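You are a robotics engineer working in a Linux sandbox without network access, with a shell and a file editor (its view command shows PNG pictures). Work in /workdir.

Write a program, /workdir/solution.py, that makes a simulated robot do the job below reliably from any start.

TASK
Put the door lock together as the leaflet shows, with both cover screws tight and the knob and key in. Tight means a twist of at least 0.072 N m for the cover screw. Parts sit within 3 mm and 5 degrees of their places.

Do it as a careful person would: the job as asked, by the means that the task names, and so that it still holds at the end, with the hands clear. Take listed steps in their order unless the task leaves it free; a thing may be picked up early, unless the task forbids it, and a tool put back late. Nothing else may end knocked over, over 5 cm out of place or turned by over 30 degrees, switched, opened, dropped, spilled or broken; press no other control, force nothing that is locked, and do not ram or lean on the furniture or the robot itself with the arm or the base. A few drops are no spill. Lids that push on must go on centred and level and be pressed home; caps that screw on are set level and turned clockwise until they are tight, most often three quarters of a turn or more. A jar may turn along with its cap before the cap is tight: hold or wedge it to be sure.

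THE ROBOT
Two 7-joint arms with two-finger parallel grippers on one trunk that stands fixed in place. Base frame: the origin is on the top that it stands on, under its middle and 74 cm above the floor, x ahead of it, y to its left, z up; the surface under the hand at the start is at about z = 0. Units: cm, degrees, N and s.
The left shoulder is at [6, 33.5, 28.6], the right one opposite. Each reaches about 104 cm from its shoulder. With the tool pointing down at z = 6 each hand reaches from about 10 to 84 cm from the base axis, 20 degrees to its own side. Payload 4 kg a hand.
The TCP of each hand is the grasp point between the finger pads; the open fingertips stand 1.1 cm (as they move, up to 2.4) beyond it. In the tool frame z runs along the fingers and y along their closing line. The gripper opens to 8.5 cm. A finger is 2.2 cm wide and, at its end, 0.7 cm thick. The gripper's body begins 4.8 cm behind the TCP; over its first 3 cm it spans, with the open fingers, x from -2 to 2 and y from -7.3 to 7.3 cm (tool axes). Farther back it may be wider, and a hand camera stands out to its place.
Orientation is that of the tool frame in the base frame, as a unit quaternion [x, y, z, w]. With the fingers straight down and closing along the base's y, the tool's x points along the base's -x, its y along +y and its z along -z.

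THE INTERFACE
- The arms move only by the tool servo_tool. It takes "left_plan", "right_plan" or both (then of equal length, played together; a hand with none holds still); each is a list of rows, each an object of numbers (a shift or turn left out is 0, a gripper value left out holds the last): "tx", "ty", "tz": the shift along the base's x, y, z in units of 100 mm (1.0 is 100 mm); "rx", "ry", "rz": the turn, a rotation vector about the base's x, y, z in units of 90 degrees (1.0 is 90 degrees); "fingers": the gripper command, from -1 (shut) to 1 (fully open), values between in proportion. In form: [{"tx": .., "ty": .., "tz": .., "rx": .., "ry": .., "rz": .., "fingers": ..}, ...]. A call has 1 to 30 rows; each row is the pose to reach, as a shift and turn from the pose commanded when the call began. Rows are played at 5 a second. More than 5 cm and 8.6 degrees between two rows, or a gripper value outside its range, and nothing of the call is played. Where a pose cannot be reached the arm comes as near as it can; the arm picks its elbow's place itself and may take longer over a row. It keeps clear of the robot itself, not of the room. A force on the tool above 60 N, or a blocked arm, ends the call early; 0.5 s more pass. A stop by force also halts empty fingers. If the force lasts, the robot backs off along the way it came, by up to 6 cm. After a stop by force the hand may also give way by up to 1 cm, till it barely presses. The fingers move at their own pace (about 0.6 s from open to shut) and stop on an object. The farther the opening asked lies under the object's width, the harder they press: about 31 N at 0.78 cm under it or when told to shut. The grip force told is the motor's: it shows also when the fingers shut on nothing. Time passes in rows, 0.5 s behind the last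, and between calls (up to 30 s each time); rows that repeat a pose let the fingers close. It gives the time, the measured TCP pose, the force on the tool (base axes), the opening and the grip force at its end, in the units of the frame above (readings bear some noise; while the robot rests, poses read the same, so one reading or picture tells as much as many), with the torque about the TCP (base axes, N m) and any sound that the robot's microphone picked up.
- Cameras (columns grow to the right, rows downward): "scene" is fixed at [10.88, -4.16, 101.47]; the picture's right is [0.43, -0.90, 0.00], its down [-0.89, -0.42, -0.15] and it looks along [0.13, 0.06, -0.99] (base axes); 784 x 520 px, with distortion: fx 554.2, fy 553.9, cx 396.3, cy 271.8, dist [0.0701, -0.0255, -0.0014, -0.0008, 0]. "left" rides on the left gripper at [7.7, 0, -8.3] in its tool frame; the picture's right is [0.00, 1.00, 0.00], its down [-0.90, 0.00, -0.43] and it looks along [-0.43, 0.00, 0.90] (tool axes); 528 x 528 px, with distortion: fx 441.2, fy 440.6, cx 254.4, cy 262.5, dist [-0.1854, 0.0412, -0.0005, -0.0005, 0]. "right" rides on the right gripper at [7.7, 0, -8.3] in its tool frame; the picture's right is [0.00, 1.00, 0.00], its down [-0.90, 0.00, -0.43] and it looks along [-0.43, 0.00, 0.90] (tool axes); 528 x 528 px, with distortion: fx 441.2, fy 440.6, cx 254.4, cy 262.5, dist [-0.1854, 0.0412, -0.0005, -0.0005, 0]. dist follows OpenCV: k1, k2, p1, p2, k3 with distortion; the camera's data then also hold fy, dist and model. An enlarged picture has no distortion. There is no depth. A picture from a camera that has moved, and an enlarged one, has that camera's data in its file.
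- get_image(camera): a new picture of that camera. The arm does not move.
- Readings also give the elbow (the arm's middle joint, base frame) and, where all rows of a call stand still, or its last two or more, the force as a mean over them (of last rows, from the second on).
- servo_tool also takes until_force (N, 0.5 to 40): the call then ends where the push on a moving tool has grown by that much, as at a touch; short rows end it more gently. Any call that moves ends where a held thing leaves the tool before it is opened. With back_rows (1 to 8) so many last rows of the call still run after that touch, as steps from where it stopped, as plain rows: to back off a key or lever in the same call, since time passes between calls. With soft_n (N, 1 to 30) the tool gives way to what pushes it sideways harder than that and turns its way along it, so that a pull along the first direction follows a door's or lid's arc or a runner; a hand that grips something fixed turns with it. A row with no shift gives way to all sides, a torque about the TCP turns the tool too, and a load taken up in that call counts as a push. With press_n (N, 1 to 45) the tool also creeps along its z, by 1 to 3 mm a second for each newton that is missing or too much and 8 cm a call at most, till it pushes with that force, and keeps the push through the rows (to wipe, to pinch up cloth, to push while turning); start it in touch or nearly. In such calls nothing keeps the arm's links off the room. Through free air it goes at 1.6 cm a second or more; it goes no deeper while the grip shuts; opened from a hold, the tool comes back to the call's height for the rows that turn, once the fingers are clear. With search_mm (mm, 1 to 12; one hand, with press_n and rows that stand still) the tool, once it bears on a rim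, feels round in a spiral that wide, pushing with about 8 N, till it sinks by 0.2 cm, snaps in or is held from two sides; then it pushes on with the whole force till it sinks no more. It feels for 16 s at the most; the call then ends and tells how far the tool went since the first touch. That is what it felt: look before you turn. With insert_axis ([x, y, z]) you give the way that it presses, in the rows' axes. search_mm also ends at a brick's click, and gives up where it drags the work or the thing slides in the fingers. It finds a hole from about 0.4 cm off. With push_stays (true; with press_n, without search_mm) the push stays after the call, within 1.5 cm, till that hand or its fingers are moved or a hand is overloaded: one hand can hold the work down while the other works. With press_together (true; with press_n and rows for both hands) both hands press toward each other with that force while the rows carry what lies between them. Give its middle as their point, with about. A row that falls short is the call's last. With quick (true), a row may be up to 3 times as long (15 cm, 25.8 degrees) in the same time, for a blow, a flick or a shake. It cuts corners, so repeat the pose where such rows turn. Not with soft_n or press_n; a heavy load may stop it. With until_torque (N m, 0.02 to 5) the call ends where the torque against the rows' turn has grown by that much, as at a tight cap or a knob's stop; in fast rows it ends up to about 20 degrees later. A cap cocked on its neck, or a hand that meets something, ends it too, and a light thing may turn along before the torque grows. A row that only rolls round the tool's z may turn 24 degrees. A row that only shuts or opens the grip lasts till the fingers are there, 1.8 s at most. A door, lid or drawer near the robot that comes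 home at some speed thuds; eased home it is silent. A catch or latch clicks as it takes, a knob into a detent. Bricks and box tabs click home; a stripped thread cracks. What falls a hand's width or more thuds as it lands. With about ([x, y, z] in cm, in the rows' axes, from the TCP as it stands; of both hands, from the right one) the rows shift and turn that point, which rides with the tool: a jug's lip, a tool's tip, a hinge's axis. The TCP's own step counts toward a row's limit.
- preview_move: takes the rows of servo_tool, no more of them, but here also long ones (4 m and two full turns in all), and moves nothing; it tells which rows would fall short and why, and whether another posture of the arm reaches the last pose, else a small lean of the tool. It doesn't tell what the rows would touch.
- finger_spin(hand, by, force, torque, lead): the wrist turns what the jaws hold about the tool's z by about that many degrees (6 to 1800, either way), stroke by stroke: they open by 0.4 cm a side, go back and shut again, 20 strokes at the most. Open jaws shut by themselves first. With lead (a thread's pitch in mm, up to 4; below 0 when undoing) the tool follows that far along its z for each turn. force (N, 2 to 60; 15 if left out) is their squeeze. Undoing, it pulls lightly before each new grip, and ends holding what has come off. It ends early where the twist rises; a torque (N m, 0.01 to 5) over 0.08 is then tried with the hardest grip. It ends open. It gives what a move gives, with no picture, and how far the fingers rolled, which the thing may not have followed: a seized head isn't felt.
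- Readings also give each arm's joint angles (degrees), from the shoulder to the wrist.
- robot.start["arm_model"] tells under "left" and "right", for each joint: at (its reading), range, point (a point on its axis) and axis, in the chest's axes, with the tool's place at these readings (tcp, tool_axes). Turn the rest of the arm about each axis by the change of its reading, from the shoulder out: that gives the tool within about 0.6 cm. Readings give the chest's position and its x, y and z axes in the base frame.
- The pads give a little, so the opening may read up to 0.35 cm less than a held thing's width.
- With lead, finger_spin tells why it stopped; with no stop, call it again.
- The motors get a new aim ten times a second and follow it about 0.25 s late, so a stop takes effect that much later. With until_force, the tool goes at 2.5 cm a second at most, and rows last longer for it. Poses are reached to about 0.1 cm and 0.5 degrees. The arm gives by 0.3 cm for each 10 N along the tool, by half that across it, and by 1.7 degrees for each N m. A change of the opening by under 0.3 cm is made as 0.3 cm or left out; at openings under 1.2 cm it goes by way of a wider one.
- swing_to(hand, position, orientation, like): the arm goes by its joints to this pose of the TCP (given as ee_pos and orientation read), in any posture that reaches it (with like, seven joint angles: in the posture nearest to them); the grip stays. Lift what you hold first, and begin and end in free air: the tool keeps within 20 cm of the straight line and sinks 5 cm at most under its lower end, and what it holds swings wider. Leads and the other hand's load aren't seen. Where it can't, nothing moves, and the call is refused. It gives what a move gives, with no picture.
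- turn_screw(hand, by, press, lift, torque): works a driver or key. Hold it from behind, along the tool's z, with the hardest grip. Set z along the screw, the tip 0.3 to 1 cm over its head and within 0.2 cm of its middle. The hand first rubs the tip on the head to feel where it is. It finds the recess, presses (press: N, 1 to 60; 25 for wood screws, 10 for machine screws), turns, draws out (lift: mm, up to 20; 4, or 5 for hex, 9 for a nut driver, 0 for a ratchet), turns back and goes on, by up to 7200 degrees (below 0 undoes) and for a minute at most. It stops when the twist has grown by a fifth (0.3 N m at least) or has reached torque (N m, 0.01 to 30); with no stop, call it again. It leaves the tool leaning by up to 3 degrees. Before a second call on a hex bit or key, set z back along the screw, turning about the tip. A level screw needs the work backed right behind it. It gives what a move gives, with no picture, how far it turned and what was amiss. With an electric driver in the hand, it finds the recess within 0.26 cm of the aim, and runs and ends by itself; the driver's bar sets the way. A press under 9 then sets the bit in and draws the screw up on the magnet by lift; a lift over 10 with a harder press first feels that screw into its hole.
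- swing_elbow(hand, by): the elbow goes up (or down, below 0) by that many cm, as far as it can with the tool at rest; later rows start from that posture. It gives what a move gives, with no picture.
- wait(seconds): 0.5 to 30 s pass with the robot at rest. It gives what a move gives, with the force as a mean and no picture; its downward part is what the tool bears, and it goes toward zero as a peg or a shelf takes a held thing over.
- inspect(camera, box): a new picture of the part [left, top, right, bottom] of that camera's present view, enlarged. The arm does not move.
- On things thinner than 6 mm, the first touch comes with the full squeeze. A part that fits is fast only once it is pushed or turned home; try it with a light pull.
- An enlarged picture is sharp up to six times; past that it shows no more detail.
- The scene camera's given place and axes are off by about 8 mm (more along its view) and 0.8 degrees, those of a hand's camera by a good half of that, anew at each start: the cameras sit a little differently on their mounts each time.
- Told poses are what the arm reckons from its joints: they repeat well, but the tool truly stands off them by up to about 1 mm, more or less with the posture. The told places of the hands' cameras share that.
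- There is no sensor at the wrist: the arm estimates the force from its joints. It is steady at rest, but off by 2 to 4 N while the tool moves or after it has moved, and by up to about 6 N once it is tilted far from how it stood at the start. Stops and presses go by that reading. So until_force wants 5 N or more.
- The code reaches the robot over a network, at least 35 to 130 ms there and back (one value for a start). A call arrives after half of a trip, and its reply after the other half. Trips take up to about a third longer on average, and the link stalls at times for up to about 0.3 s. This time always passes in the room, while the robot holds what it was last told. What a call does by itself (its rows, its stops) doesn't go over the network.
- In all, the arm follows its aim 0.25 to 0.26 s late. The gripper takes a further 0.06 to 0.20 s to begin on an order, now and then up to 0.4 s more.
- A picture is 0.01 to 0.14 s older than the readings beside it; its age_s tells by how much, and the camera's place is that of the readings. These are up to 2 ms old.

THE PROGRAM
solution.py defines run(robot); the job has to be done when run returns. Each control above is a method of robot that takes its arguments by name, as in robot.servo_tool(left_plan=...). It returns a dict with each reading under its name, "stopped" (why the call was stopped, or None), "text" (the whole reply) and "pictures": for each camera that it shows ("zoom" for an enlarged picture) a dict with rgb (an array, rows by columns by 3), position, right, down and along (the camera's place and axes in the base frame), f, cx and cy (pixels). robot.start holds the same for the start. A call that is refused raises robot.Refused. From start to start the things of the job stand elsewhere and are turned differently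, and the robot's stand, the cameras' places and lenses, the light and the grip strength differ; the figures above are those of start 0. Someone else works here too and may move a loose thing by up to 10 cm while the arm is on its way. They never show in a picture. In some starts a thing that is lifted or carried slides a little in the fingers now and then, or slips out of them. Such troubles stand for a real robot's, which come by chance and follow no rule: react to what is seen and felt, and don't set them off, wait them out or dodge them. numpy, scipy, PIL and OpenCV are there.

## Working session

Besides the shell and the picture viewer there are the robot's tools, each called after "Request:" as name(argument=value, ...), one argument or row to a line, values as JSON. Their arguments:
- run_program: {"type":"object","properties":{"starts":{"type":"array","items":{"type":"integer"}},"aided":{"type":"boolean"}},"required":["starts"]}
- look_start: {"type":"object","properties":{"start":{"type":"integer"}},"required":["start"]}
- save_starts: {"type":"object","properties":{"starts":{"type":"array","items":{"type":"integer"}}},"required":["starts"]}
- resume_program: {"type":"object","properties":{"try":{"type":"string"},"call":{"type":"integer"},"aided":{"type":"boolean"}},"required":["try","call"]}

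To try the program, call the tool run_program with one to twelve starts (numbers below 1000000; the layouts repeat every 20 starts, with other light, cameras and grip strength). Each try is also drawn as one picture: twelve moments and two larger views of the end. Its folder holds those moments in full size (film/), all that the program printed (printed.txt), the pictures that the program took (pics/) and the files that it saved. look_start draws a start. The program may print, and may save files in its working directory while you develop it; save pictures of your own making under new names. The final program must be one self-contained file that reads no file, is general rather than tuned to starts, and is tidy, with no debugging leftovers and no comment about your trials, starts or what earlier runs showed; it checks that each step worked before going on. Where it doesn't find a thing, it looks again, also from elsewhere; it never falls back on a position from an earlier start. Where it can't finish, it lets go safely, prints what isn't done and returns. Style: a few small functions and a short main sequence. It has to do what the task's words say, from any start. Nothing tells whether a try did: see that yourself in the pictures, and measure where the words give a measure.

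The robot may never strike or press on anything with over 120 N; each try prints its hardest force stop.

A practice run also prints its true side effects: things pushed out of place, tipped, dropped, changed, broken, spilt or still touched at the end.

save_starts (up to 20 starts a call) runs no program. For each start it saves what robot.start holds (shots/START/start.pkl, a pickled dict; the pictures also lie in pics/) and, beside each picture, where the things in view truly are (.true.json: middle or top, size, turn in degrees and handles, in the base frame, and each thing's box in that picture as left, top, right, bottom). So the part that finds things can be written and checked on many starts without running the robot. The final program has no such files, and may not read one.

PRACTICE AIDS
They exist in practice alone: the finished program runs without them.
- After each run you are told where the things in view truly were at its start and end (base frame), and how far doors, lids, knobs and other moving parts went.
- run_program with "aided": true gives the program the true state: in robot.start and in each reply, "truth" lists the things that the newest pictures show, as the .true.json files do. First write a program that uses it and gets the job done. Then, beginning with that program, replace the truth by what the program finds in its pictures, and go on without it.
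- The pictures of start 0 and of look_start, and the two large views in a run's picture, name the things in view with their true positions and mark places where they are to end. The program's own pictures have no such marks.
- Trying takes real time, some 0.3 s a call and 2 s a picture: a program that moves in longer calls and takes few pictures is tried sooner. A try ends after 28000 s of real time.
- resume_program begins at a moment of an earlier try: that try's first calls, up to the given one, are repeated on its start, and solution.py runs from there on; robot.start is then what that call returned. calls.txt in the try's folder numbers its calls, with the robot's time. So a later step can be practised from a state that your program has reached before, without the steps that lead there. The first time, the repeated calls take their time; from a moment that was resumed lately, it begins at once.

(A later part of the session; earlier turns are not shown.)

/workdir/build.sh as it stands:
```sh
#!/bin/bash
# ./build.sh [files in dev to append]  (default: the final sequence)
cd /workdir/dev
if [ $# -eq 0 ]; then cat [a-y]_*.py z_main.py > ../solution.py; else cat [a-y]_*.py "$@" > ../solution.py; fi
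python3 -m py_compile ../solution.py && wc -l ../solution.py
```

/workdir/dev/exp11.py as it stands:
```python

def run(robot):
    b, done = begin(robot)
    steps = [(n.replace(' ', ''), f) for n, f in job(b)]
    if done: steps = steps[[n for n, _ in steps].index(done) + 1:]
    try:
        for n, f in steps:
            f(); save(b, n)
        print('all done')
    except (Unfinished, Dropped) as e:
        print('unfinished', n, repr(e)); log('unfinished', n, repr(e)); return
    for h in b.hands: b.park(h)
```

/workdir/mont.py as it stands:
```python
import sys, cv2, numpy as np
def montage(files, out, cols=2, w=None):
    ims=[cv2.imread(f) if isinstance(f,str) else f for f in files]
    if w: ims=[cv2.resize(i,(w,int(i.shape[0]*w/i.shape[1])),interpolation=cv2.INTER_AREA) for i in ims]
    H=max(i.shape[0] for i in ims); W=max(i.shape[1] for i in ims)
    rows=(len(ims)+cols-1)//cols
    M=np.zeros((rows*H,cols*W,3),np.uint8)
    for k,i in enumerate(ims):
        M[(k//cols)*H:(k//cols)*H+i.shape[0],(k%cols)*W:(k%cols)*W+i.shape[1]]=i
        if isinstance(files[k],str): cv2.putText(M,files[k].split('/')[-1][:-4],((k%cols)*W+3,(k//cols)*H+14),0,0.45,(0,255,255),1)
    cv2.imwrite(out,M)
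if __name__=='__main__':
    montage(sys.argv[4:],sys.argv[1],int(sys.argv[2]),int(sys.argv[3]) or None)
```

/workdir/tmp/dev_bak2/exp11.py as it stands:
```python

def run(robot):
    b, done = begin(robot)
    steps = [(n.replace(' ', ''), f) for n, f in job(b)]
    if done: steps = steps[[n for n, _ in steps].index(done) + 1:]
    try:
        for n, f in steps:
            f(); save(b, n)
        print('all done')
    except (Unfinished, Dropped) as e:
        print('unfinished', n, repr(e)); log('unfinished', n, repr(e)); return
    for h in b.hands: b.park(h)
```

```bash
cd /workdir && ./build.sh debug.py exp11.py
```

```text
1685 ../solution.py
```

Request:
run_program(
  starts=[4,5,6,7,8,10,11,12],
  aided=true,
)

```text
start 4: the program ran to its end; ended at 736 s after 368 calls; force stops 0; side effects: none; picture: runs/035_start4/film.png
truly, at the start (base frame, cm): dead bolt middle [13.7, -3.7, 1.6], turned 35.0 degrees; lock lever middle [21.0, 21.2, 2.0], turned -90.0 degrees; lock lever middle [27.2, 21.2, 2.0], turned -90.0 degrees; lock lever middle [33.4, 21.2, 2.0], turned -90.0 degrees; latch follower middle [35.6, 26.6, 2.2], turned -135.0 degrees; spring latch middle [41.0, 13.0, 1.9], turned -99.0 degrees; lock cover middle [23.0, -31.0, 2.9], turned -90.0 degrees; door knob middle [42.5, -16.0, 5.1], turned -90.0 degrees; door key middle [42.7, -7.5, 4.8], turned -90.0 degrees; cover screw middle [35.7, -37.8, 1.3], turned 44.0 degrees; cover screw middle [45.4, -20.7, 1.3], turned -50.0 degrees; electric cross screwdriver middle [41.9, -36.5, 16.9], turned -90.0 degrees; way bar (green end pushed in: it drives in; red: o middle [41.4, -36.5, 11.8], slid to 0.5 (shut -0.5, open 0.5); tool block middle [42.0, -36.5,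 4.5], turned -90.0 degrees; lock leaflet middle [58.7, -11.5, 13.3], turned -90.0 degrees; lock work board middle [31.5, -11.5, 2.3], turned -90.0 degrees
truly, at the end (base frame, cm): dead bolt middle [26.6, -7.4, 2.3], turned -90.0 degrees; latch follower middle [31.4, -14.2, 2.3], turned -90.0 degrees; spring latch middle [31.4, -9.2, 2.3], turned -90.0 degrees; lock cover middle [29.0, -11.5, 4.0], turned -90.0 degrees; door knob middle [42.5, -16.0, 5.1], turned -90.0 degrees; door key middle [42.7, -7.5, 4.8], turned -90.0 degrees; cover screw middle [39.4, -16.2, 1.3], turned -56.0 degrees; cover screw middle [45.4, -20.7, 1.3], turned -50.0 degrees; electric cross screwdriver middle [41.9, -36.5, 16.9], turned -90.0 degrees; way bar (green end pushed in: it drives in; red: o middle [41.4, -36.5, 11.8], slid to 0.5 (shut -0.5, open 0.5); lock case middle [29.0, -11.5, 2.5], turned -90.0 degrees; lock work board middle [31.5, -11.5, 2.3], turned -90.0 degrees; lock leaflet middle [58.7, -11.5, 13.3], turned -90.0 degrees; electric cross screwdriver shaft middle [42.0, -36.5, 6.5], turned to -0.0 degrees (shut 0.0, open 360.0); tool block middle [42.0, -36.5, 4.5], turned -90.0 degrees; cross screwdriver middle [29.0, -46.5, 2.5], turned 0.0 degrees
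truly, parts that move: way bar (green end pushed in: it drives in; red: o slides from -5 (shut) to 5 (open) mm: 5 at the start, 5 to 5 on the way, 5 at the end; electric cross screwdriver shaft turns from 0 (shut) to 360 (open) degrees: -0 at the start, -0 to -0 on the way, -0 at the end
unfinished screw1 Unfinished('the screw 1 could not be picked up')

start 5: the program crashed; ended at 469 s after 365 calls; force stops 0; side effects: lock cover is still touched; lock screw2 is still touched; picture: runs/035_start5/film.png
truly, at the start (base frame, cm): dead bolt middle [14.1, -8.7, 0.9], turned -175.0 degrees; lock lever middle [26.0, 26.2, 2.0], turned -90.0 degrees; lock lever middle [32.2, 26.2, 2.0], turned -90.0 degrees; lock lever middle [38.4, 26.2, 2.0], turned -90.0 degrees; latch follower middle [51.4, 12.1, 2.2], turned -148.0 degrees; spring latch middle [46.1, 12.6, 1.9], turned 95.0 degrees; lock cover middle [28.0, -26.0, 2.9], turned -90.0 degrees; door knob middle [49.0, -18.8, 4.8], turned 97.0 degrees; door key middle [47.7, -2.5, 4.8], turned -90.0 degrees; cover screw middle [48.7, -23.2, 1.3], turned -14.0 degrees; cover screw middle [38.9, -29.3, 1.3], turned -79.0 degrees; electric cross screwdriver middle [46.9, -31.5, 16.9], turned -90.0 degrees; way bar (green end pushed in: it drives in; red: o middle [46.4, -31.5, 11.8], slid to 0.5 (shut -0.5, open 0.5); electric cross screwdriver shaft middle [47.0, -31.5, 6.5], turned to -0.0 degrees (shut 0.0, open 360.0); tool block middle [47.0, -31.5, 4.5], turned -90.0 degrees; cross screwdriver middle [34.0, -41.5, 2.5], turned 0.0 degrees
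truly, at the end (base frame, cm): lock cover middle [34.0, -6.5, 4.0], turned -89.0 degrees; door knob middle [49.0, -18.8, 4.8], turned 97.0 degrees; door key middle [47.7, -2.5, 4.8], turned -90.0 degrees; cover screw middle [48.7, -23.2, 1.3], turned -14.0 degrees; cover screw middle [33.8, -2.3, 4.5], turned -116.0 degrees; lock case middle [34.0, -6.5, 2.5], turned -90.0 degrees; lock work board middle [36.5, -6.5, 2.3], turned -90.0 degrees; electric cross screwdriver middle [46.9, -31.4, 16.9], turned -90.0 degrees; way bar (green end pushed in: it drives in; red: o middle [46.4, -31.4, 11.8], slid to 0.5 (shut -0.5, open 0.5); lock leaflet middle [64.0, -4.7, 13.3], turned -90.0 degrees; tool block middle [47.0, -31.5, 4.5], turned -90.0 degrees; cross screwdriver middle [34.0, -41.5, 2.5], turned 0.0 degrees; washing tub middle [48.5, -62.5, 5.0], turned -90.0 degrees; orange gym shorts middle [49.5, -64.1, 4.1], its own corners (two of the hem, then the upper outer ends) [[53.2, -66.3, 0.6], [52.4, -58.1, 0.6], [52.0, -56.6, 3.2], [60.6, -65.2, 1.9]], the middle of its top edge [50.9, -57.1, 7.6], 17% lying open
truly, parts that move: way bar (green end pushed in: it drives in; red: o slides from -5 (shut) to 5 (open) mm: 5 at the start, 5 to 5 on the way, 5 at the end; electric cross screwdriver shaft turns from 0 (shut) to 360 (open) degrees: -0 at the start, -0 to -0 on the way, -0 at the end
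Traceback (most recent call last):
  File "solution.py", line 1681, in run
    f(); save(b, n)
    ~^^
  File "solution.py", line 1519, in fit
    place(bench, move.hand, part.goals())
    ~~~~~^^^^^^^^^^^^^^^^^^^^^^^^^^^^^^^^
  File "solution.py", line 1436, in place
    measure(bench, hand)
    ~~~~~~~^^^^^^^^^^^^^
  File "solution.py", line 1631, in measure
    r = _old_measure(b, h, *a, **k)
  File "solution.py", line 1343, in measure
    register(bench, hand)
    ~~~~~~~~^^^^^^^^^^^^^
  File "solution.py", line 1656, in register
    FITS.clear(); c0 = b.case.pose; r = _old_register(b, h); log(' reg', _keep('rg'), six(inv(c0) @ b.case.pose)); return r
                                        ~~~~~~~~~~~~~^^^^^^
  File "solution.py", line 1086, in register
    locate(landmark.shape, view, [landmark.pose], 0.5, [0], DRIFT)])
    ~~~~~~^^^^^^^^^^^^^^^^^^^^^^^^^^^^^^^^^^^^^^^^^^^^^^^^^^^^^^^^
  File "solution.py", line 391, in locate
    found = [search(shape, view, start, radius, turns, cell)[0][1] for start in starts]
             ~~~~~~^^^^^^^^^^^^^^^^^^^^^^^^^^^^^^^^^^^^^^^^^
  File "solution.py", line 356, in search
    scores, found, gap = scoring(shape, view, frames, cells, cell), [], round(1 / cell)
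                         ~~~~~~~^^^^^^^^^^^^^^^^^^^^^^^^^^^^^^^^^^
  File "solution.py", line 322, in edge_scores
    grid = view.pixels(level_grid(middle, cells + rim, cell)).astype(np.float32)
                       ~~~~~~~~~~^^^^^^^^^^^^^^^^^^^^^^^^^^^
  File "solution.py", line 305, in level_grid
    return np.stack(np.broadcast_arrays(middle[0] + steps[:, None], middle[1] + steps, middle[2]), axis=-1)
           ~~~~~~~~^^^^^^^^^^^^^^^^^^^^^^^^^^^^^^^^^^^^^^^^^^^^^^^^^^^^^^^^^^^^^^^^^^^^^^^^^^^^^^^^^^^^^^^^
numpy._core._exceptions._ArrayMemoryError: Unable to allocate 7.22 GiB for an array with shape (17969, 17969, 3) and data type float64

start 6: the program ran to its end; ended at 858 s after 502 calls; force stops 0; side effects: none; picture: runs/035_start6/film.png
truly, at the start (base frame, cm): dead bolt middle [21.5, 12.3, 1.9], turned 177.0 degrees; lock lever middle [26.0, 26.2, 2.0], turned -90.0 degrees; lock lever middle [32.2, 26.2, 2.0], turned -90.0 degrees; lock lever middle [38.4, 26.2, 2.0], turned -90.0 degrees; latch follower middle [38.6, 17.0, 2.2], turned -39.0 degrees; spring latch middle [47.2, 14.2, 1.9], turned -73.0 degrees; lock cover middle [28.0, -26.0, 2.9], turned -90.0 degrees; door knob middle [45.5, -15.6, 4.8], turned -5.0 degrees; door key middle [47.7, -2.5, 4.8], turned -90.0 degrees; cover screw middle [48.5, -22.8, 1.3], turned -79.0 degrees; cover screw middle [51.7, -0.6, 1.3], turned 41.0 degrees; electric cross screwdriver middle [46.9, -31.5, 16.9], turned -90.0 degrees; way bar (green end pushed in: it drives in; red: o middle [46.4, -31.5, 11.8], slid to 0.5 (shut -0.5, open 0.5); lock leaflet middle [63.7, -6.5, 13.3], turned -90.0 degrees; lock work board middle [36.5, -6.5, 2.3], turned -90.0 degrees;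 lock case middle [34.0, -6.5, 2.5], turned -90.0 degrees
truly, at the end (base frame, cm): dead bolt middle [31.7, -2.4, 2.3], turned -91.0 degrees; lock lever middle [31.6, -4.8, 2.6], turned -91.0 degrees; spring latch middle [36.4, -4.3, 2.3], turned -91.0 degrees; lock cover middle [34.1, -6.6, 4.0], turned -91.0 degrees; door knob middle [36.4, -9.2, 5.1], turned -1.0 degrees; door key middle [34.4, -4.8, 4.7], turned -92.0 degrees; cover screw middle [30.9, -12.3, 2.8], turned 18.0 degrees; cover screw middle [34.1, -2.0, 2.8], turned -34.0 degrees; electric cross screwdriver middle [46.7, -31.3, 16.9], turned -90.0 degrees; way bar (green end pushed in: it drives in; red: o middle [46.3, -31.4, 11.8], slid to 0.5 (shut -0.5, open 0.5); tool block middle [47.0, -31.5, 4.5], turned -90.0 degrees; cross screwdriver middle [34.0, -41.5, 2.5], turned 0.0 degrees; washing tub middle [48.5, -62.5, 5.0], turned -90.0 degrees; orange gym shorts middle [49.5, -64.1, 4.1], its own corners (two of the hem, then the upper outer ends) [[53.2, -66.3, 0.6], [52.4, -58.1, 0.6], [52.0, -56.6, 3.2], [60.6, -65.2, 1.9]], the middle of its top edge [50.9, -57.1, 7.6], 17% lying open
truly, parts that move: way bar (green end pushed in: it drives in; red: o slides from -5 (shut) to 5 (open) mm: 5 at the start, 5 to 5 on the way, 5 at the end; electric cross screwdriver shaft turns from 0 (shut) to 360 (open) degrees: -0 at the start, -4580.6 to 0.2 on the way, -4580.6 at the end
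all done

start 7: the program ran to its end; ended at 965 s after 545 calls; force stops 0; side effects: none; picture: runs/035_start7/film.png
truly, at the start (base frame, cm): dead bolt middle [20.2, 3.9, 1.9], turned 101.0 degrees; lock lever middle [26.0, 26.2, 2.0], turned -90.0 degrees; lock lever middle [32.2, 26.2, 2.0], turned -90.0 degrees; lock lever middle [38.4, 26.2, 2.0], turned -90.0 degrees; latch follower middle [42.7, 20.4, 2.2], turned -46.0 degrees; spring latch middle [42.7, 11.5, 1.9], turned -142.0 degrees; lock cover middle [28.0, -26.0, 2.9], turned -90.0 degrees; door knob middle [46.9, -21.2, 4.8], turned -66.0 degrees; door key middle [47.7, -2.5, 4.8], turned -90.0 degrees; cover screw middle [46.4, 1.8, 1.3], turned -3.0 degrees; cover screw middle [49.5, -6.6, 1.3], turned -69.0 degrees; electric cross screwdriver middle [46.9, -31.5, 16.9], turned -90.0 degrees; way bar (green end pushed in: it drives in; red: o middle [46.4, -31.5, 11.8], slid to 0.5 (shut -0.5, open 0.5); electric cross screwdriver shaft middle [47.0, -31.5, 6.5], turned to -0.0 degrees (shut 0.0, open 360.0); tool block middle [47.0, -31.5, 4.5], turned -90.0 degrees; lock leaflet middle [63.7, -6.5, 13.3], turned -90.0 degrees
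truly, at the end (base frame, cm): dead bolt middle [31.7, -2.3, 2.3], turned -91.0 degrees; lock lever middle [31.7, -4.8, 2.6], turned -91.0 degrees; spring latch middle [36.4, -4.3, 2.3], turned -91.0 degrees; lock cover middle [34.0, -6.5, 4.0], turned -91.0 degrees; door knob middle [36.3, -9.1, 5.2], turned -89.0 degrees; door key middle [34.4, -4.7, 4.7], turned -91.0 degrees; cover screw middle [34.1, -2.0, 2.8], turned 0.0 degrees; cover screw middle [30.9, -12.2, 2.8], turned -20.0 degrees; electric cross screwdriver middle [46.8, -31.6, 16.9], turned -90.0 degrees; way bar (green end pushed in: it drives in; red: o middle [46.4, -31.5, 11.8], slid to 0.5 (shut -0.5, open 0.5); electric cross screwdriver shaft middle [46.9, -31.4, 6.5], turned to -4705.9 degrees (shut 0.0, open 360.0); tool block middle [46.9, -31.4, 4.5], turned -90.0 degrees; cross screwdriver middle [34.0, -41.5, 2.5], turned 0.0 degrees; washing tub middle [48.5, -62.5, 5.0], turned -90.0 degrees; orange gym shorts middle [49.5, -64.1, 4.1], its own corners (two of the hem, then the upper outer ends) [[53.2, -66.3, 0.6], [52.4, -58.1, 0.6], [52.0, -56.6, 3.2], [60.6, -65.2, 1.9]], the middle of its top edge [50.9, -57.1, 7.6], 17% lying open
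truly, parts that move: way bar (green end pushed in: it drives in; red: o slides from -5 (shut) to 5 (open) mm: 5 at the start, 5 to 5 on the way, 5 at the end; electric cross screwdriver shaft turns from 0 (shut) to 360 (open) degrees: -0 at the start, -4705.9 to -0 on the way, -4705.9 at the end
all done

start 8: the program ran to its end; ended at 758 s after 474 calls; force stops 0; side effects: none; picture: runs/035_start8/film.png
truly, at the start (base frame, cm): dead bolt middle [10.4, 0.8, 0.9], turned 125.0 degrees; lock lever middle [21.0, 26.2, 2.0], turned -90.0 degrees; lock lever middle [27.2, 26.2, 2.0], turned -90.0 degrees; lock lever middle [33.4, 26.2, 2.0], turned -90.0 degrees; latch follower middle [30.3, 14.3, 2.2], turned -153.0 degrees; spring latch middle [42.9, 24.4, 1.9], turned -70.0 degrees; lock cover middle [23.0, -26.0, 2.9], turned -90.0 degrees; door knob middle [41.6, 7.0, 4.8], turned -87.0 degrees; door key middle [42.7, -2.5, 4.8], turned -90.0 degrees; cover screw middle [38.2, -16.0, 1.3], turned 28.0 degrees; cover screw middle [32.1, -30.0, 1.3], turned -44.0 degrees; electric cross screwdriver middle [41.9, -31.5, 16.9], turned -90.0 degrees; way bar (green end pushed in: it drives in; red: o middle [41.4, -31.5, 11.8], slid to 0.5 (shut -0.5, open 0.5); electric cross screwdriver shaft middle [42.0, -31.5, 6.5], turned to -0.0 degrees (shut 0.0, open 360.0); tool block middle [42.0, -31.5, 4.5], turned -90.0 degrees; lock leaflet middle [58.7, -6.5, 13.3], turned -90.0 degrees
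truly, at the end (base frame, cm): dead bolt middle [26.7, -2.3, 2.3], turned -91.0 degrees; lock lever middle [26.6, -4.7, 2.6], turned -91.0 degrees; lock lever middle [26.7, -4.8, 2.3], turned -91.0 degrees; spring latch middle [31.5, -4.2, 2.3], turned -91.0 degrees; lock cover middle [29.0, -6.4, 4.0], turned -92.0 degrees; door knob middle [31.3, -9.2, 5.1], turned -92.0 degrees; door key middle [29.3, -4.6, 4.7], turned -90.0 degrees; cover screw middle [29.1, -2.0, 2.8], turned 0.0 degrees; cover screw middle [25.9, -12.2, 2.8], turned -19.0 degrees; electric cross screwdriver middle [41.9, -31.3, 16.9], turned -91.0 degrees; way bar (green end pushed in: it drives in; red: o middle [41.4, -31.4, 11.9], slid to 0.5 (shut -0.5, open 0.5); electric cross screwdriver shaft middle [41.9, -31.4, 6.5], turned to -4723.0 degrees (shut 0.0, open 360.0); tool block middle [41.9, -31.4, 4.5], turned -90.0 degrees; cross screwdriver middle [29.0, -41.5, 2.5], turned 0.0 degrees; washing tub middle [43.5, -62.5, 5.0], turned -90.0 degrees; orange gym shorts middle [44.5, -64.1, 4.1], its own corners (two of the hem, then the upper outer ends) [[48.2, -66.3, 0.6], [47.4, -58.1, 0.6], [47.0, -56.6, 3.2], [55.6, -65.2, 1.9]], the middle of its top edge [45.9, -57.1, 7.6], 17% lying open
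truly, parts that move: way bar (green end pushed in: it drives in; red: o slides from -5 (shut) to 5 (open) mm: 5 at the start, 5 to 5 on the way, 5 at the end; electric cross screwdriver shaft turns from 0 (shut) to 360 (open) degrees: -0 at the start, -4723 to -0 on the way, -4723 at the end
all done

start 10: the program ran to its end; ended at 771 s after 505 calls; force stops 0; side effects: none; picture: runs/035_start10/film.png
truly, at the start (base frame, cm): dead bolt middle [23.2, -0.5, 1.9], turned 91.0 degrees; lock lever middle [26.0, 21.2, 2.0], turned -90.0 degrees; lock lever middle [32.2, 21.2, 2.0], turned -90.0 degrees; lock lever middle [38.4, 21.2, 2.0], turned -90.0 degrees; latch follower middle [40.0, 28.8, 2.2], turned -150.0 degrees; spring latch middle [51.3, 16.5, 1.9], turned -37.0 degrees; lock cover middle [28.0, -31.0, 2.9], turned -90.0 degrees; door knob middle [45.0, -26.6, 4.8], turned 92.0 degrees; door key middle [47.7, -7.5, 4.8], turned -90.0 degrees; cover screw middle [40.3, -32.5, 1.3], turned -132.0 degrees; cover screw middle [40.6, -37.3, 1.3], turned -60.0 degrees; electric cross screwdriver middle [46.9, -36.5, 16.9], turned -90.0 degrees; way bar (green end pushed in: it drives in; red: o middle [46.4, -36.5, 11.8], slid to 0.5 (shut -0.5, open 0.5); electric cross screwdriver shaft middle [47.0, -36.5, 6.5], turned to -0.0 degrees (shut 0.0, open 360.0); tool block middle [47.0, -36.5, 4.5], turned -90.0 degrees; lock leaflet middle [64.3, -14.2, 13.3], turned -90.0 degrees
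truly, at the end (base frame, cm): dead bolt middle [31.7, -7.4, 2.3], turned -91.0 degrees; lock lever middle [31.6, -9.8, 2.6], turned -91.0 degrees; lock lever middle [31.6, -9.8, 2.3], turned -91.0 degrees; lock lever middle [31.6, -9.8, 2.0], turned -91.0 degrees; latch follower middle [36.4, -14.2, 2.3], turned -91.0 degrees; spring latch middle [36.5, -9.2, 2.3], turned -91.0 degrees; lock cover middle [33.9, -11.5, 4.0], turned -90.0 degrees; door knob middle [36.4, -14.2, 5.1], turned 89.0 degrees; door key middle [34.3, -9.7, 4.7], turned -90.0 degrees; cover screw middle [30.9, -17.2, 2.8], turned -152.0 degrees; cover screw middle [34.1, -7.0, 2.8], turned 0.0 degrees; electric cross screwdriver middle [47.1, -36.3, 16.9], turned -90.0 degrees; way bar (green end pushed in: it drives in; red: o middle [46.5, -36.3, 11.9], slid to 0.5 (shut -0.5, open 0.5); electric cross screwdriver shaft middle [47.0, -36.4, 6.5], turned to -4659.6 degrees (shut 0.0, open 360.0); tool block middle [46.9, -36.5, 4.5], turned -90.0 degrees; cross screwdriver middle [34.0, -46.5, 2.5], turned 0.0 degrees
truly, parts that move: way bar (green end pushed in: it drives in; red: o slides from -5 (shut) to 5 (open) mm: 5 at the start, 5 to 5 on the way, 5 at the end; electric cross screwdriver shaft turns from 0 (shut) to 360 (open) degrees: -0 at the start, -4659.6 to 0.1 on the way, -4659.6 at the end
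all done

start 11: the program ran to its end; ended at 1093 s after 649 calls; force stops 0; side effects: lock screw2 is still touched; picture: runs/035_start11/film.png
truly, at the start (base frame, cm): dead bolt middle [22.6, 19.3, 1.9], turned -160.0 degrees; lock lever middle [26.0, 31.2, 2.0], turned -90.0 degrees; lock lever middle [32.2, 31.2, 2.0], turned -90.0 degrees; lock lever middle [38.4, 31.2, 2.0], turned -90.0 degrees; latch follower middle [47.2, 35.7, 2.2], turned 37.0 degrees; spring latch middle [44.3, 22.8, 1.9], turned -157.0 degrees; lock cover middle [28.0, -21.0, 2.9], turned -90.0 degrees; door knob middle [47.5, -6.0, 5.1], turned -90.0 degrees; door key middle [47.7, 2.5, 4.8], turned -90.0 degrees; cover screw middle [51.5, -11.3, 1.3], turned -62.0 degrees; cover screw middle [35.3, 10.2, 1.3], turned -52.0 degrees; electric cross screwdriver middle [46.9, -26.5, 16.9], turned -90.0 degrees; lock case middle [34.0, -1.5, 2.5], turned -90.0 degrees; lock work board middle [36.5, -1.5, 2.3], turned -90.0 degrees; way bar (green end pushed in: it drives in; red: o middle [46.4, -26.5, 11.8], slid to 0.5 (shut -0.5, open 0.5); lock leaflet middle [64.2, -13.2, 13.3], turned -90.0 degrees
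truly, at the end (base frame, cm): dead bolt middle [31.6, 2.7, 2.3], turned -90.0 degrees; lock lever middle [29.7, 1.2, 2.2], turned -90.0 degrees; latch follower middle [36.4, -4.2, 2.3], turned -90.0 degrees; spring latch middle [36.4, 0.9, 2.3], turned -90.0 degrees; lock cover middle [34.0, -1.5, 4.0], turned -90.0 degrees; door knob middle [47.5, -6.0, 5.1], turned -90.0 degrees; door key middle [47.7, 2.5, 4.8], turned -90.0 degrees; cover screw middle [51.5, -11.3, 1.3], turned -62.0 degrees; cover screw middle [33.8, 3.2, 5.0], turned 132.0 degrees; lock case middle [34.0, -1.4, 2.5], turned -90.0 degrees; lock work board middle [36.5, -1.5, 2.3], turned -90.0 degrees; tool block middle [47.0, -26.5, 4.5], turned -90.0 degrees; way bar (green end pushed in: it drives in; red: o middle [46.4, -26.4, 11.8], slid to 0.5 (shut -0.5, open 0.5); lock leaflet middle [64.2, -13.2, 13.3], turned -90.0 degrees; electric cross screwdriver middle [46.9, -26.4, 16.9], turned -90.0 degrees; cross screwdriver middle [34.0, -36.5, 2.5], turned 0.0 degrees
truly, parts that move: way bar (green end pushed in: it drives in; red: o slides from -5 (shut) to 5 (open) mm: 5 at the start, 5 to 5 on the way, 5 at the end; electric cross screwdriver shaft turns from 0 (shut) to 360 (open) degrees: -0 at the start, -0 to 0.2 on the way, 0.2 at the end
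unfinished screw1 Unfinished('the screw 1 does not go in')

start 12: the program ran to its end; ended at 774 s after 480 calls; force stops 0; side effects: none; picture: runs/035_start12/film.png
truly, at the start (base frame, cm): dead bolt middle [20.5, 9.0, 1.9], turned 161.0 degrees; lock lever middle [26.0, 16.2, 2.0], turned -90.0 degrees; lock lever middle [32.2, 16.2, 2.0], turned -90.0 degrees; lock lever middle [38.4, 16.2, 2.0], turned -90.0 degrees; latch follower middle [50.5, 5.0, 2.2], turned -179.0 degrees; spring latch middle [50.2, 15.7, 1.9], turned -110.0 degrees; lock cover middle [28.0, -36.0, 2.9], turned -90.0 degrees; door knob middle [46.4, -27.7, 4.8], turned -14.0 degrees; door key middle [47.7, -12.5, 4.8], turned -90.0 degrees; cover screw middle [43.0, -3.8, 1.3], turned 38.0 degrees; electric cross screwdriver middle [46.9, -41.5, 16.9], turned -90.0 degrees; way bar (green end pushed in: it drives in; red: o middle [46.4, -41.5, 11.8], slid to 0.5 (shut -0.5, open 0.5); electric cross screwdriver shaft middle [47.0, -41.5, 6.5], turned to -0.0 degrees (shut 0.0, open 360.0); tool block middle [47.0, -41.5, 4.5], turned -90.0 degrees; lock leaflet middle [63.7, -16.5, 13.3], turned -90.0 degrees; cross screwdriver middle [34.0, -51.5, 2.5], turned 0.0 degrees
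truly, at the end (base frame, cm): dead bolt middle [31.7, -12.4, 2.3], turned -91.0 degrees; lock lever middle [31.6, -14.8, 2.6], turned -92.0 degrees; spring latch middle [36.5, -14.2, 2.3], turned -91.0 degrees; lock cover middle [34.0, -16.5, 4.0], turned -91.0 degrees; door knob middle [36.4, -19.2, 5.2], turned -90.0 degrees; door key middle [34.4, -14.7, 4.7], turned -91.0 degrees; cover screw middle [34.1, -12.0, 2.8], turned -34.0 degrees; cover screw middle [30.9, -22.2, 2.8], turned -135.0 degrees; electric cross screwdriver middle [46.7, -41.2, 16.9], turned -90.0 degrees; way bar (green end pushed in: it drives in; red: o middle [46.3, -41.3, 11.8], slid to 0.5 (shut -0.5, open 0.5); electric cross screwdriver shaft middle [46.9, -41.4, 6.5], turned to -4658.8 degrees (shut 0.0, open 360.0); tool block middle [47.0, -41.5, 4.5], turned -90.0 degrees; cross screwdriver middle [34.0, -51.5, 2.5], turned 0.0 degrees; washing tub middle [48.5, -72.5, 5.0], turned -90.0 degrees; orange gym shorts middle [49.5, -74.1, 4.1], its own corners (two of the hem, then the upper outer ends) [[53.2, -76.3, 0.6], [52.4, -68.1, 0.6], [52.0, -66.6, 3.2], [60.6, -75.2, 1.9]], the middle of its top edge [50.9, -67.1, 7.6], 17% lying open; lock case middle [34.0, -16.5, 2.5], turned -91.0 degrees
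truly, parts that move: way bar (green end pushed in: it drives in; red: o slides from -5 (shut) to 5 (open) mm: 5 at the start, 5 to 5 on the way, 5 at the end; electric cross screwdriver shaft turns from 0 (shut) to 360 (open) degrees: -0 at the start, -4658.8 to -0 on the way, -4658.8 at the end
all done
```

```bash
cd /workdir && python3 sm.py runs/035_* && grep -n "PLAN screw\|pick\|PREVIEW\|examine screw\|travel\|REFUSED" runs/035_start4/log.txt | tail -60 | cut -c1-220
```

```text
035_start10 501 fin:N38 dea:f1N1 lev1 lev2 lev3 fol lat:s1 cov scr1:p2s6N1 scr2:p2 tig kno key
035_start11 649 fin:N24 dea:N14 lev1 lev2:p3f6s10D1N31 lev3 fol lat:s1 cov FAIL scr1:p2s44l13
035_start12 476 fin:N16 dea lev1 lev2 lev3 fol:s1 lat cov scr1:p2s1 scr2:p2f1s1l1N4 tig:s2 kno key
035_start4 368 fin:N37 dea lev1 lev2 lev3 fol:s1 lat cov FAIL scr1:f1N11T1
035_start5 364 fin:N36 dea lev1 lev2 lev3 fol lat:s2 cov
035_start6 498 fin:N16 dea lev1 lev2 lev3 fol lat cov scr1:p2f1s4N1 scr2:p2f1s1N3 tig kno:s1 key:s7
035_start7 541 fin:N16 dea:s1 lev1 lev2 lev3 fol lat cov scr1:p3f2s15l6N3 scr2:p2f1s2l1N3 tig kno key
035_start8 470 fin:N11 dea:s1 lev1 lev2 lev3 fol:s1 lat:s3 cov scr1:p2s5 scr2:p2f1N8 tig:s1 kno key
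22:[66] examine screw 2 l 0.20 0.20 3.36 33.05 1.27 | -59.8 66.4 67.9 NO
23:[67] examine screw 2 l 0.39 0.39 13.39 22.67 1.10 | 76.0 55.2 -86.4 NO
24:[68] examine screw 2 l 0.37 0.29 9.82 23.07 1.08 | 68.0 61.2 -77.2 NO
29:[79] examine screw 1 r 0.35 0.40 12.85 17.77 1.10 | -112.8 11.6 128.2 NO
30:[80] examine screw 1 r 0.35 0.35 8.89 18.55 1.10 | 8.5 82.4 -9.6 NO
31:[81] examine screw 1 r 0.33 0.37 10.00 22.85 1.10 | 67.8 61.3 -77.0 NO
32:[82] examine screw 1 r 0.40 0.37 13.12 22.38 1.10 | 67.8 61.3 -77.0 NO
33:[83] examine screw 2 r 0.35 0.36 12.85 17.77 1.10 | -112.8 11.6 128.2 NO
34:[84] examine screw 2 r 0.47 0.40 8.89 18.55 1.10 | 8.5 82.4 -9.6 NO
35:[85] examine screw 2 r 0.33 0.38 10.00 22.85 1.10 | 67.8 61.3 -77.0 NO
36:[86] examine screw 2 r 0.39 0.38 13.12 22.38 1.10 | 67.8 61.3 -77.0 NO
41:[94] examine screw 1 r 0.52 0.57 16.24 -10.21 0.16 | -49.5 71.7 56.3 0.70
42:[95] examine screw 1 r 0.65 0.65 6.49 -25.22 0.16 | 53.0 70.0 -60.2 0.72
43:[96] examine screw 2 r 0.58 16.25 -10.21 0.16 | -50.4 71.2 57.3 0.73
51:[108] pick True w [2.59, 8.51]
67:[133] pick True w [2.21, 8.51]
83:[160] pick True w [2.59, 2.21]
99:[184] pick True w [2.59, 2.21]
111:[200]   REFUSED swing_to it found no way there; nothing moved
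116:[208] pick True w [2.59, 1.79]
133:[236] pick True w [0.67, 2.3]
150:[265] pick True w [2.56, 2.3]
159:[278] PLAN screw 1 6.49 -25.22 0.16 | 53.0 70.0 -60.2 -> [-0. 23.] left hold 2 [ -4.1 -30.    3.8   5.4]
160:[280]   REFUSED swing_to it found no way there; nothing moved
161:[283] examine screw 1 l 0.76 6.38 -25.19 0.16 | 52.0 70.5 -59.0 0.78
162:[285] examine screw 1 l 0.71 0.71 6.36 -25.21 0.16 | 51.7 70.7 -58.7 0.62
165:[288] pick True w [2.27, 2.3]
166:[291] travel l [30.  11.3  5.2] err 34.88 174.3 [  23   92 -128   89   96   98  176] drift 279
168:[307] PLAN screw 1 4.79 -6.78 16.03 | 115.3 5.4 -133.7 -> [0.  4.5] left hold 0 [-175.    48.6    2.5    1.5]
169:[312] examine screw 1 l 0.00 0.00 4.79 -6.78 16.03 | 115.3 5.4 -133.7 NO
170:[312] pick False w [2.53, 2.3]
171:[320] examine screw 1 r 0.67 11.37 -4.01 0.17 | 99.7 31.2 -113.3 0.73
172:[320] PLAN screw 1 11.37 -4.01 0.17 | 99.7 31.2 -113.3 -> NONE
173:[324] examine screw 1 r 0.67 11.42 -4.12 0.17 | 99.0 32.0 -112.5 0.74
174:[324] PLAN screw 1 11.42 -4.12 0.17 | 99.0 32.0 -112.5 -> NONE
175:[328] examine screw 1 r 0.61 0.61 11.38 -4.01 0.17 | 99.6 31.3 -113.1 0.70
176:[329] examine screw 1 r 0.27 0.29 -1.44 1.45 2.72 | -8.9 82.3 10.0 NO
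177:[329] PLAN screw 1 11.38 -4.01 0.17 | 99.6 31.3 -113.1 -> NONE
178:[333] examine screw 1 r 0.24 0.24 -1.51 1.80 2.72 | -0.2 82.7 0.2 NO
179:[337] examine screw 1 r 0.44 0.44 18.77 -17.56 -0.83 | 59.6 66.4 -67.7 NO
180:[338] examine screw 1 r 0.42 0.42 18.90 -18.69 -0.83 | 59.6 66.4 -67.7 NO
181:[342] examine screw 1 r 0.72 11.47 -4.00 0.17 | 99.9 31.0 -113.5 0.74
182:[342] PLAN screw 1 11.47 -4.00 0.17 | 99.9 31.0 -113.5 -> NONE
183:[346] examine screw 1 r 0.66 11.43 -4.18 0.17 | 101.1 29.4 -114.9 0.73
184:[346] PLAN screw 1 11.43 -4.18 0.17 | 101.1 29.4 -114.9 -> NONE
185:[350] examine screw 1 r 0.61 0.61 11.25 -3.85 0.17 | 97.5 33.9 -110.8 0.70
186:[351] examine screw 1 r 0.31 0.31 -1.58 1.78 2.72 | -0.2 82.7 0.2 NO
187:[351] PLAN screw 1 11.25 -3.85 0.17 | 97.5 33.9 -110.8 -> NONE
188:[355] examine screw 1 r 0.65 0.65 11.36 -3.98 0.17 | 98.9 32.2 -112.4 0.70
189:[356] examine screw 1 r 0.28 0.28 -1.41 1.45 2.72 | -8.9 82.3 10.0 NO
190:[357] examine screw 1 r 0.31 0.14 1.66 8.76 2.71 | 34.3 77.5 -39.0 NO
191:[357] PLAN screw 1 11.36 -3.98 0.17 | 98.9 32.2 -112.4 -> NONE
192:[361] examine screw 1 r 0.31 0.24 -1.39 1.49 2.72 | -8.9 82.3 10.0 NO
193:[362] examine screw 1 r 0.79 0.79 11.40 -4.07 0.17 | 98.6 32.6 -112.0 0.70
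194:[362] PLAN screw 1 11.40 -4.07 0.17 | 98.6 32.6 -112.0 -> NONE
195:[366] examine screw 1 r 0.57 0.57 11.45 -4.12 0.17 | 100.7 29.8 -114.4 0.69
196:[367] examine screw 1 r 0.30 0.30 -1.54 1.72 2.72 | -0.2 82.7 0.2 NO
197:[368] examine screw 1 r 0.26 0.27 -3.30 6.85 2.72 | -60.0 66.3 68.1 NO
198:[368] PLAN screw 1 11.45 -4.12 0.17 | 100.7 29.8 -114.4 -> NONE
199:[368] unfinished screw1 Unfinished('the screw 1 could not be picked up')
```

```bash
cd /workdir && sed -n '150,170p' runs/035_start4/log.txt | cut -c1-220; echo; awk '/===== latch/,0' runs/035_start5/log.txt | cut -c1-200 | head -90
```

```text
[265] pick True w [2.56, 2.3]
[267] measure 0.47 (56: 0.92) 0.21 hand 0.17 0.09 -0.19 | -0.8 -2.5 -2.3  off 0.20 0.15 1.99 | -0.7 -2.4 -2.3 w 2.53
[269] measure 0.89 0.90 hand 0.02 0.03 -0.00 | 0.1 0.0 -0.0  off -0.05 -0.01 2.26 | -0.1 -0.1 -0.1 w 2.53
[271] measure 0.81 0.89 hand 0.01 -0.05 0.01 | -0.1 -0.1 0.0  off -0.02 0.03 0.64 | -0.1 -0.2 -0.1 w 2.53
[273] creep 0.81 True left [-0.01 -0.07  0.11] F [0.3 0.6 0.9]
[274] measure 0.83 0.83 hand 0.04 0.03 -0.05 | -0.2 -0.2 -0.2  off -0.01 -0.05 -0.01 | 0.0 0.0 0.3 w 2.53
[277]  reg 0.51 0.65 -0.02 -0.02 0.11 | 0.0 0.0 0.1
[278] examine cover l 0.84 (3: 0.86) 0.84 0.02 -0.05 2.20 | -0.0 0.0 0.3 0.84
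[278] ===== cover t 369.9
[278] PLAN screw 1 6.49 -25.22 0.16 | 53.0 70.0 -60.2 -> [-0. 23.] left hold 2 [ -4.1 -30.    3.8   5.4]
[280]   REFUSED swing_to it found no way there; nothing moved
[283] examine screw 1 l 0.76 6.38 -25.19 0.16 | 52.0 70.5 -59.0 0.78
[285] examine screw 1 l 0.71 0.71 6.36 -25.21 0.16 | 51.7 70.7 -58.7 0.62
[287] creep 1.80 True left [ 0.01 -0.04  0.02] F [-2.1  0.9  2.7]
[288] shut 2.27 19.6
[288] pick True w [2.27, 2.3]
[291] travel l [30.  11.3  5.2] err 34.88 174.3 [  23   92 -128   89   96   98  176] drift 279
[305] creep 17.24 True left [  2.91 -29.26  15.89] F [-1.9 -2.6  1.3]
[307] PLAN screw 1 4.79 -6.78 16.03 | 115.3 5.4 -133.7 -> [0.  4.5] left hold 0 [-175.    48.6    2.5    1.5]
[312] examine screw 1 l 0.00 0.00 4.79 -6.78 16.03 | 115.3 5.4 -133.7 NO
[312] pick False w [2.53, 2.3]

[247] ===== latch t 326.0
[247] PLAN cover -6.00 -19.50 1.20 | 0.0 0.0 -0.0 -> [0. 0.] left hold 0 [41.8  0.   4.2  1.1]
[252]  reg 0.74 0.74 -0.06 0.01 0.02 | 0.0 0.0 -0.0
[254]   REFUSED swing_to it found no way there; nothing moved
[257] examine cover l 0.96 (3: 0.96) 0.96 -6.07 -19.50 1.15 | 0.1 0.0 0.1 0.96
[259] examine cover l 0.93 (3: 0.93) 0.93 -6.07 -19.50 1.17 | 0.1 0.0 -0.1 0.93
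[261] creep 1.66 True left [-0.04  0.02 -0.08] F [1.3 0.8 1.2]
[262] shut 2.52 35.4
[262] pick True w [2.52, 2.29]
[264] measure 0.65 0.92 hand 0.17 0.06 -0.06 | 0.6 -2.1 -1.5  off 0.21 0.06 2.05 | 0.7 -2.1 -1.9 w 2.52
[266] measure 0.87 0.87 hand 0.07 0.00 -0.02 | 0.0 0.2 -0.1  off 0.06 -0.01 0.74 | 0.1 0.2 0.0 w 2.52
[268] creep 0.76 True left [ 0.02 -0.01  0.05] F [0.3 0.3 0.3]
[269] measure 0.85 0.88 hand -0.07 -0.05 0.04 | -0.2 0.3 -0.1  off -0.04 -0.05 -0.00 | 0.0 0.2 -0.1 w 2.52
[272]  reg 0.57 0.56 0.01 -0.04 0.09 | 0.0 -0.0 0.0
[273] examine cover l 0.89 (3: 0.89) 0.88 -0.07 -0.00 2.20 | 0.1 0.0 -0.0 0.89
[273] ===== cover t 359.0
[273] PLAN screw 1 6.03 -23.14 0.16 | -110.7 15.2 125.8 -> [0.  4.5] left hold 0 [164.5  42.7   2.5   1.6]
[278] examine screw 1 l 0.72 5.83 -23.13 0.16 | -110.0 16.4 125.0 0.80
[280] examine screw 1 l 0.65 5.84 -23.15 0.16 | -109.6 17.0 124.6 0.73
[282] creep 1.91 True left [0.08 0.01 0.06] F [1.3 3.3 1. ]
[283] shut 0.88 35.4
[283] pick True w [0.88, 2.29]
[285]  reg 0.94 0.95 -0.07 -0.04 -0.13 | -0.0 -0.0 -0.0
[286] measure 0.24 (20: 0.77) 0.45 hand 0.38 -0.10 0.08 | 0.2 10.2 0.2  off 0.22 0.37 3.28 | -6.9 8.8 80.0 w 0.88
[288]  reg 0.84 0.88 0.05 0.08 0.00 | 0.0 0.0 0.2
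[289] measure 0.67 (20: 0.78) 0.41 hand 0.00 -0.05 0.02 | -0.1 0.3 -0.1  off -0.02 -0.09 3.07 | -0.2 0.1 79.8 w 0.88
[291]  reg 0.82 0.82 -0.02 -0.00 0.01 | -0.0 0.0 0.1
[292] measure 0.68 (20: 0.77) 0.40 hand -0.00 0.05 0.03 | 0.0 0.1 0.0  off 0.01 0.06 1.51 | -0.2 0.2 79.7 w 0.88
[294]   STOP servo_tool stopped in row 4 (left hand): the force on the tool changed by as much as was asked; the c
[294] creep 0.81 False left [0.05 0.   0.42] F [-0.7  2.   2.2]
[295] creep -0.30 True left [-0.06 -0.01  0.03] F [0.  1.2 1.2]
[296]   STOP servo_tool stopped in row 4 (left hand): the force on the tool changed by as much as was asked; the c
[296] creep 0.80 False left [-0.03  0.03  0.52] F [-0.3  2.4  2.4]
[297] creep -0.30 True left [ 0.01 -0.1  -0.02] F [-1.   3.5  1.1]
[298]   STOP servo_tool stopped in row 3 (left hand): the force on the tool changed by as much as was asked; the c
[298] creep 0.80 False left [-0.03 -0.1   0.65] F [-1.6  2.8  1.7]
[299] creep -0.30 True left [-0.03  0.1   0.01] F [-0.6  2.1 -0.5]
[300]   STOP servo_tool stopped in row 4 (left hand): the force on the tool changed by as much as was asked; the c
[300] creep 0.96 False left [ 0.04 -0.03  0.5 ] F [-1.9  3.1  0.5]
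[301] creep -0.30 True left [ 0.02  0.01 -0.01] F [-1.4  2.7 -0.3]
[302]   STOP servo_tool stopped in row 4 (left hand): the force on the tool changed by as much as was asked; the c
[302] creep 0.79 False left [ 0.01 -0.    0.66] F [-1.5  2.1  0.1]
[303] creep -0.30 True left [-0.02  0.03 -0.02] F [-0.6  1.6 -0.8]
[304]   STOP servo_tool stopped in row 4 (left hand): the force on the tool changed by as much as was asked; the c
[304] creep 0.94 False left [ 0.04 -0.05  0.48] F [-0.4  2.3  0.3]
[305] creep -0.30 True left [-0.06  0.08  0.05] F [-1.   2.1 -1.3]
[306]   STOP servo_tool stopped in row 4 (left hand): the force on the tool changed by as much as was asked; the c
[306] creep 0.83 False left [ 0.1  -0.03  0.49] F [-0.1  3.1 -0.3]
[307] creep -0.30 True left [-0.1   0.09 -0.05] F [ 0.4  2.  -0.9]
[308]   STOP servo_tool stopped in row 3 (left hand): the force on the tool changed by as much as was asked; the c
[308] creep 0.74 False left [-0.04 -0.01  0.64] F [-1.   2.3 -0.2]
[309] creep -0.30 True left [ 0.01  0.03 -0.07] F [-0.9  2.9 -1.2]
[310]   STOP servo_tool stopped in row 4 (left hand): the force on the tool changed by as much as was asked; the c
[310] creep 0.87 False left [0.01 0.1  0.63] F [1.3 1.9 0.1]
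[311]  reg 0.82 0.82 0.00 0.03 -0.00 | 0.0 -0.0 0.1
[312] measure 0.69 (20: 0.76) 0.53 hand -0.02 0.01 0.02 | -0.0 0.2 -0.0  off -0.23 0.25 1.36 | -0.1 -0.1 80.1 w 0.88
[315]  reg 0.86 0.88 -0.01 -0.03 -0.02 | 0.0 -0.0 0.1
[316] measure 0.70 0.66 hand -0.03 -0.03 -0.05 | 0.1 -0.0 0.1  off 0.06 -0.02 3.00 | -0.3 0.2 79.5 w 0.88
[318]  reg 0.82 0.83 -0.01 -0.01 0.02 | 0.0 -0.0 -0.1
[319] measure 0.68 (20: 0.77) 0.44 hand 0.01 0.06 -0.01 | -0.1 -0.4 -0.1  off -0.01 0.01 1.54 | 0.5 -0.2 80.1 w 0.88
[321] creep 0.74 True left [0.04 0.06 0.37] F [0.1 2.1 5.8]
[322] creep -0.30 True left [ 0.03  0.05 -0.28] F [1.3 3.4 3. ]
[323]   STOP servo_tool stopped in row 2 (left hand): the force on the tool changed by as much as was asked; the c
[323] creep 0.44 False left [0.04 0.06 0.44] F [0.3 1.9 0.5]
[324] creep -0.30 True left [-0.07 -0.09  0.03] F [ 0.4  2.6 -0.6]
[325]   STOP servo_tool stopped in row 4 (left hand): the force on the tool changed by as much as was asked; the c
[325] creep 0.77 False left [-0.02 -0.03  0.61] F [-0.2  1.5  0.6]
[326] creep -0.30 True left [-0.05  0.04 -0.04] F [-1.   2.6 -0.8]
[327]   STOP servo_tool stopped in row 4 (left hand): the force on the tool changed by as much as was asked; the c
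[327] creep 0.87 False left [ 0.05 -0.05  0.44] F [-2.1  2.2  0.8]
[328] creep -0.30 True left [-0.06  0.04  0.02] F [-0.1  1.7  0.2]
[329]   STOP servo_tool stopped in row 4 (left hand): the force on the tool changed by as much as was asked; the c
[329] creep 0.76 False left [-0.06 -0.01  0.62] F [-1.1  0.7  0.4]
[330] creep -0.30 True left [ 0.04  0.04 -0.01] F [-1.2  0.   0.7]
[331]   STOP servo_tool stopped in row 4 (left hand): the force on the tool changed by as much as was asked; the c
[331] creep 0.91 False left [0.05 0.02 0.6 ] F [-1.2  0.1  1.4]
[332] creep -0.30 True left [-0.07 -0.   -0.04] F [-0.6  0.5  0.3]
[333]   STOP servo_tool stopped in row 4 (left hand): the force on the tool changed by as much as was asked; the c
[333] creep 0.86 False left [-0.02 -0.02  0.63] F [0.1 0.1 0.8]
[334] creep -0.30 True left [ 0.03  0.01 -0.04] F [-1.2  1.4  0.3]
[335]   STOP servo_tool stopped in row 4 (left hand): the force on the tool changed by as much as was asked; the c
[335] creep 0.89 False left [0.02 0.01 0.59] F [-1.3  1.5  1. ]
[336] creep -0.30 True left [-0.04  0.03  0.  ] F [-1.6  1.9 -1.5]
[337]   STOP servo_tool stopped in row 4 (left hand): the force on the tool changed by as much as was asked; the c
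[337] creep 0.89 False left [0.   0.   0.59] F [-2.4  2.2  0.3]
[338]  reg 0.82 0.81 0.03 -0.01 -0.00 | 0.0 -0.0 -0.1
[339] measure 0.71 0.69 hand 0.05 -0.04 0.04 | -0.1 -0.2 -0.1  off -0.31 0.01 1.35 | 0.1 -0.7 80.1 w 0.88
[342]  reg 0.86 0.86 -0.01 -0.02 -0.03 | -0.0 -0.0 0.1
[343] measure 0.69 0.72 hand -0.00 -0.02 -0.02 | 0.0 0.1 0.0  off 0.04 0.03 3.06 | 0.1 -0.0 80.0 w 0.88
[345]  reg 0.83 0.83 -0.01 -0.01 0.03 | 0.0 -0.0 -0.0
```

```bash
cd /workdir && ls runs/035_start5/fits | tail -30 | tr '\n' ' '; cat vf.py; python3 vf.py 3 500 runs/035_start5/fits/{289,292,312}_me*.pkl
```

```text
246_rg0.pkl 247_ex0.pkl 252_rg0.pkl 257_ex0.pkl 259_ex0.pkl 264_me0.pkl 266_me0.pkl 269_me0.pkl 272_rg0.pkl 273_ex0.pkl 278_ex0.pkl 280_ex0.pkl 285_rg0.pkl 286_me0.pkl 288_rg0.pkl 289_me0.pkl 291_rg0.pkl 292_me0.pkl 311_rg0.pkl 312_me0.pkl 315_rg0.pkl 316_me0.pkl 318_rg0.pkl 319_me0.pkl 338_rg0.pkl 339_me0.pkl 342_rg0.pkl 343_me0.pkl 345_rg0.pkl 346_me0.pkl """python3 vf.py cols width [-n] [-a] files...: best fits drawn on the saved views -> tmp/m.png"""
exec(open('/workdir/dev/devlib.py').read())
from mont import montage
SH={**{n:p.shape for n,p in lock_parts().items()},'case':case_shape(),'board':board_shape(),'stand':stand_shape(),'leaflet':leaflet_shape()}
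def loadfit(f,shading=None):
    d=load(f); pic=d['pic']; pic['rgb']=cv2.imdecode(pic['png'],1); side=0 if d.get('side','')=='left' else 1
    w=d.get('w') or min(d['opening'])
    scr=[(gripper_shape(round(w,1),False) if n=='fingers' else SH[n],p,m) for n,p,m in d['screens']]
    tiny=any(n and 'screw' in n for n,*_ in d['fits'])
    return View(pic,d['mount'],scr),d
if __name__=='__main__':
    ims=[]; a=sys.argv[3:]
    for f in [x for x in a if x[0]!='-']:
        v,d=loadfit(f); best={}
        for n,st,F,s in d['fits']:
            if n and s>best.get(n,(0,-1))[1]: best[n]=(F,s)
        im=overlay(v,[] if '-n' in a else [(SH[n],F) for n,(F,s) in best.items()],2)
        cv2.putText(im,f.split('/')[-1][:-4]+' '+' '.join(f'{s:.2f}' for F,s in best.values()),(5,40),0,1.3,(0,255,255),3); ims.append(im)
    montage(ims,'tmp/m.png',int(sys.argv[1]),int(sys.argv[2]))
```

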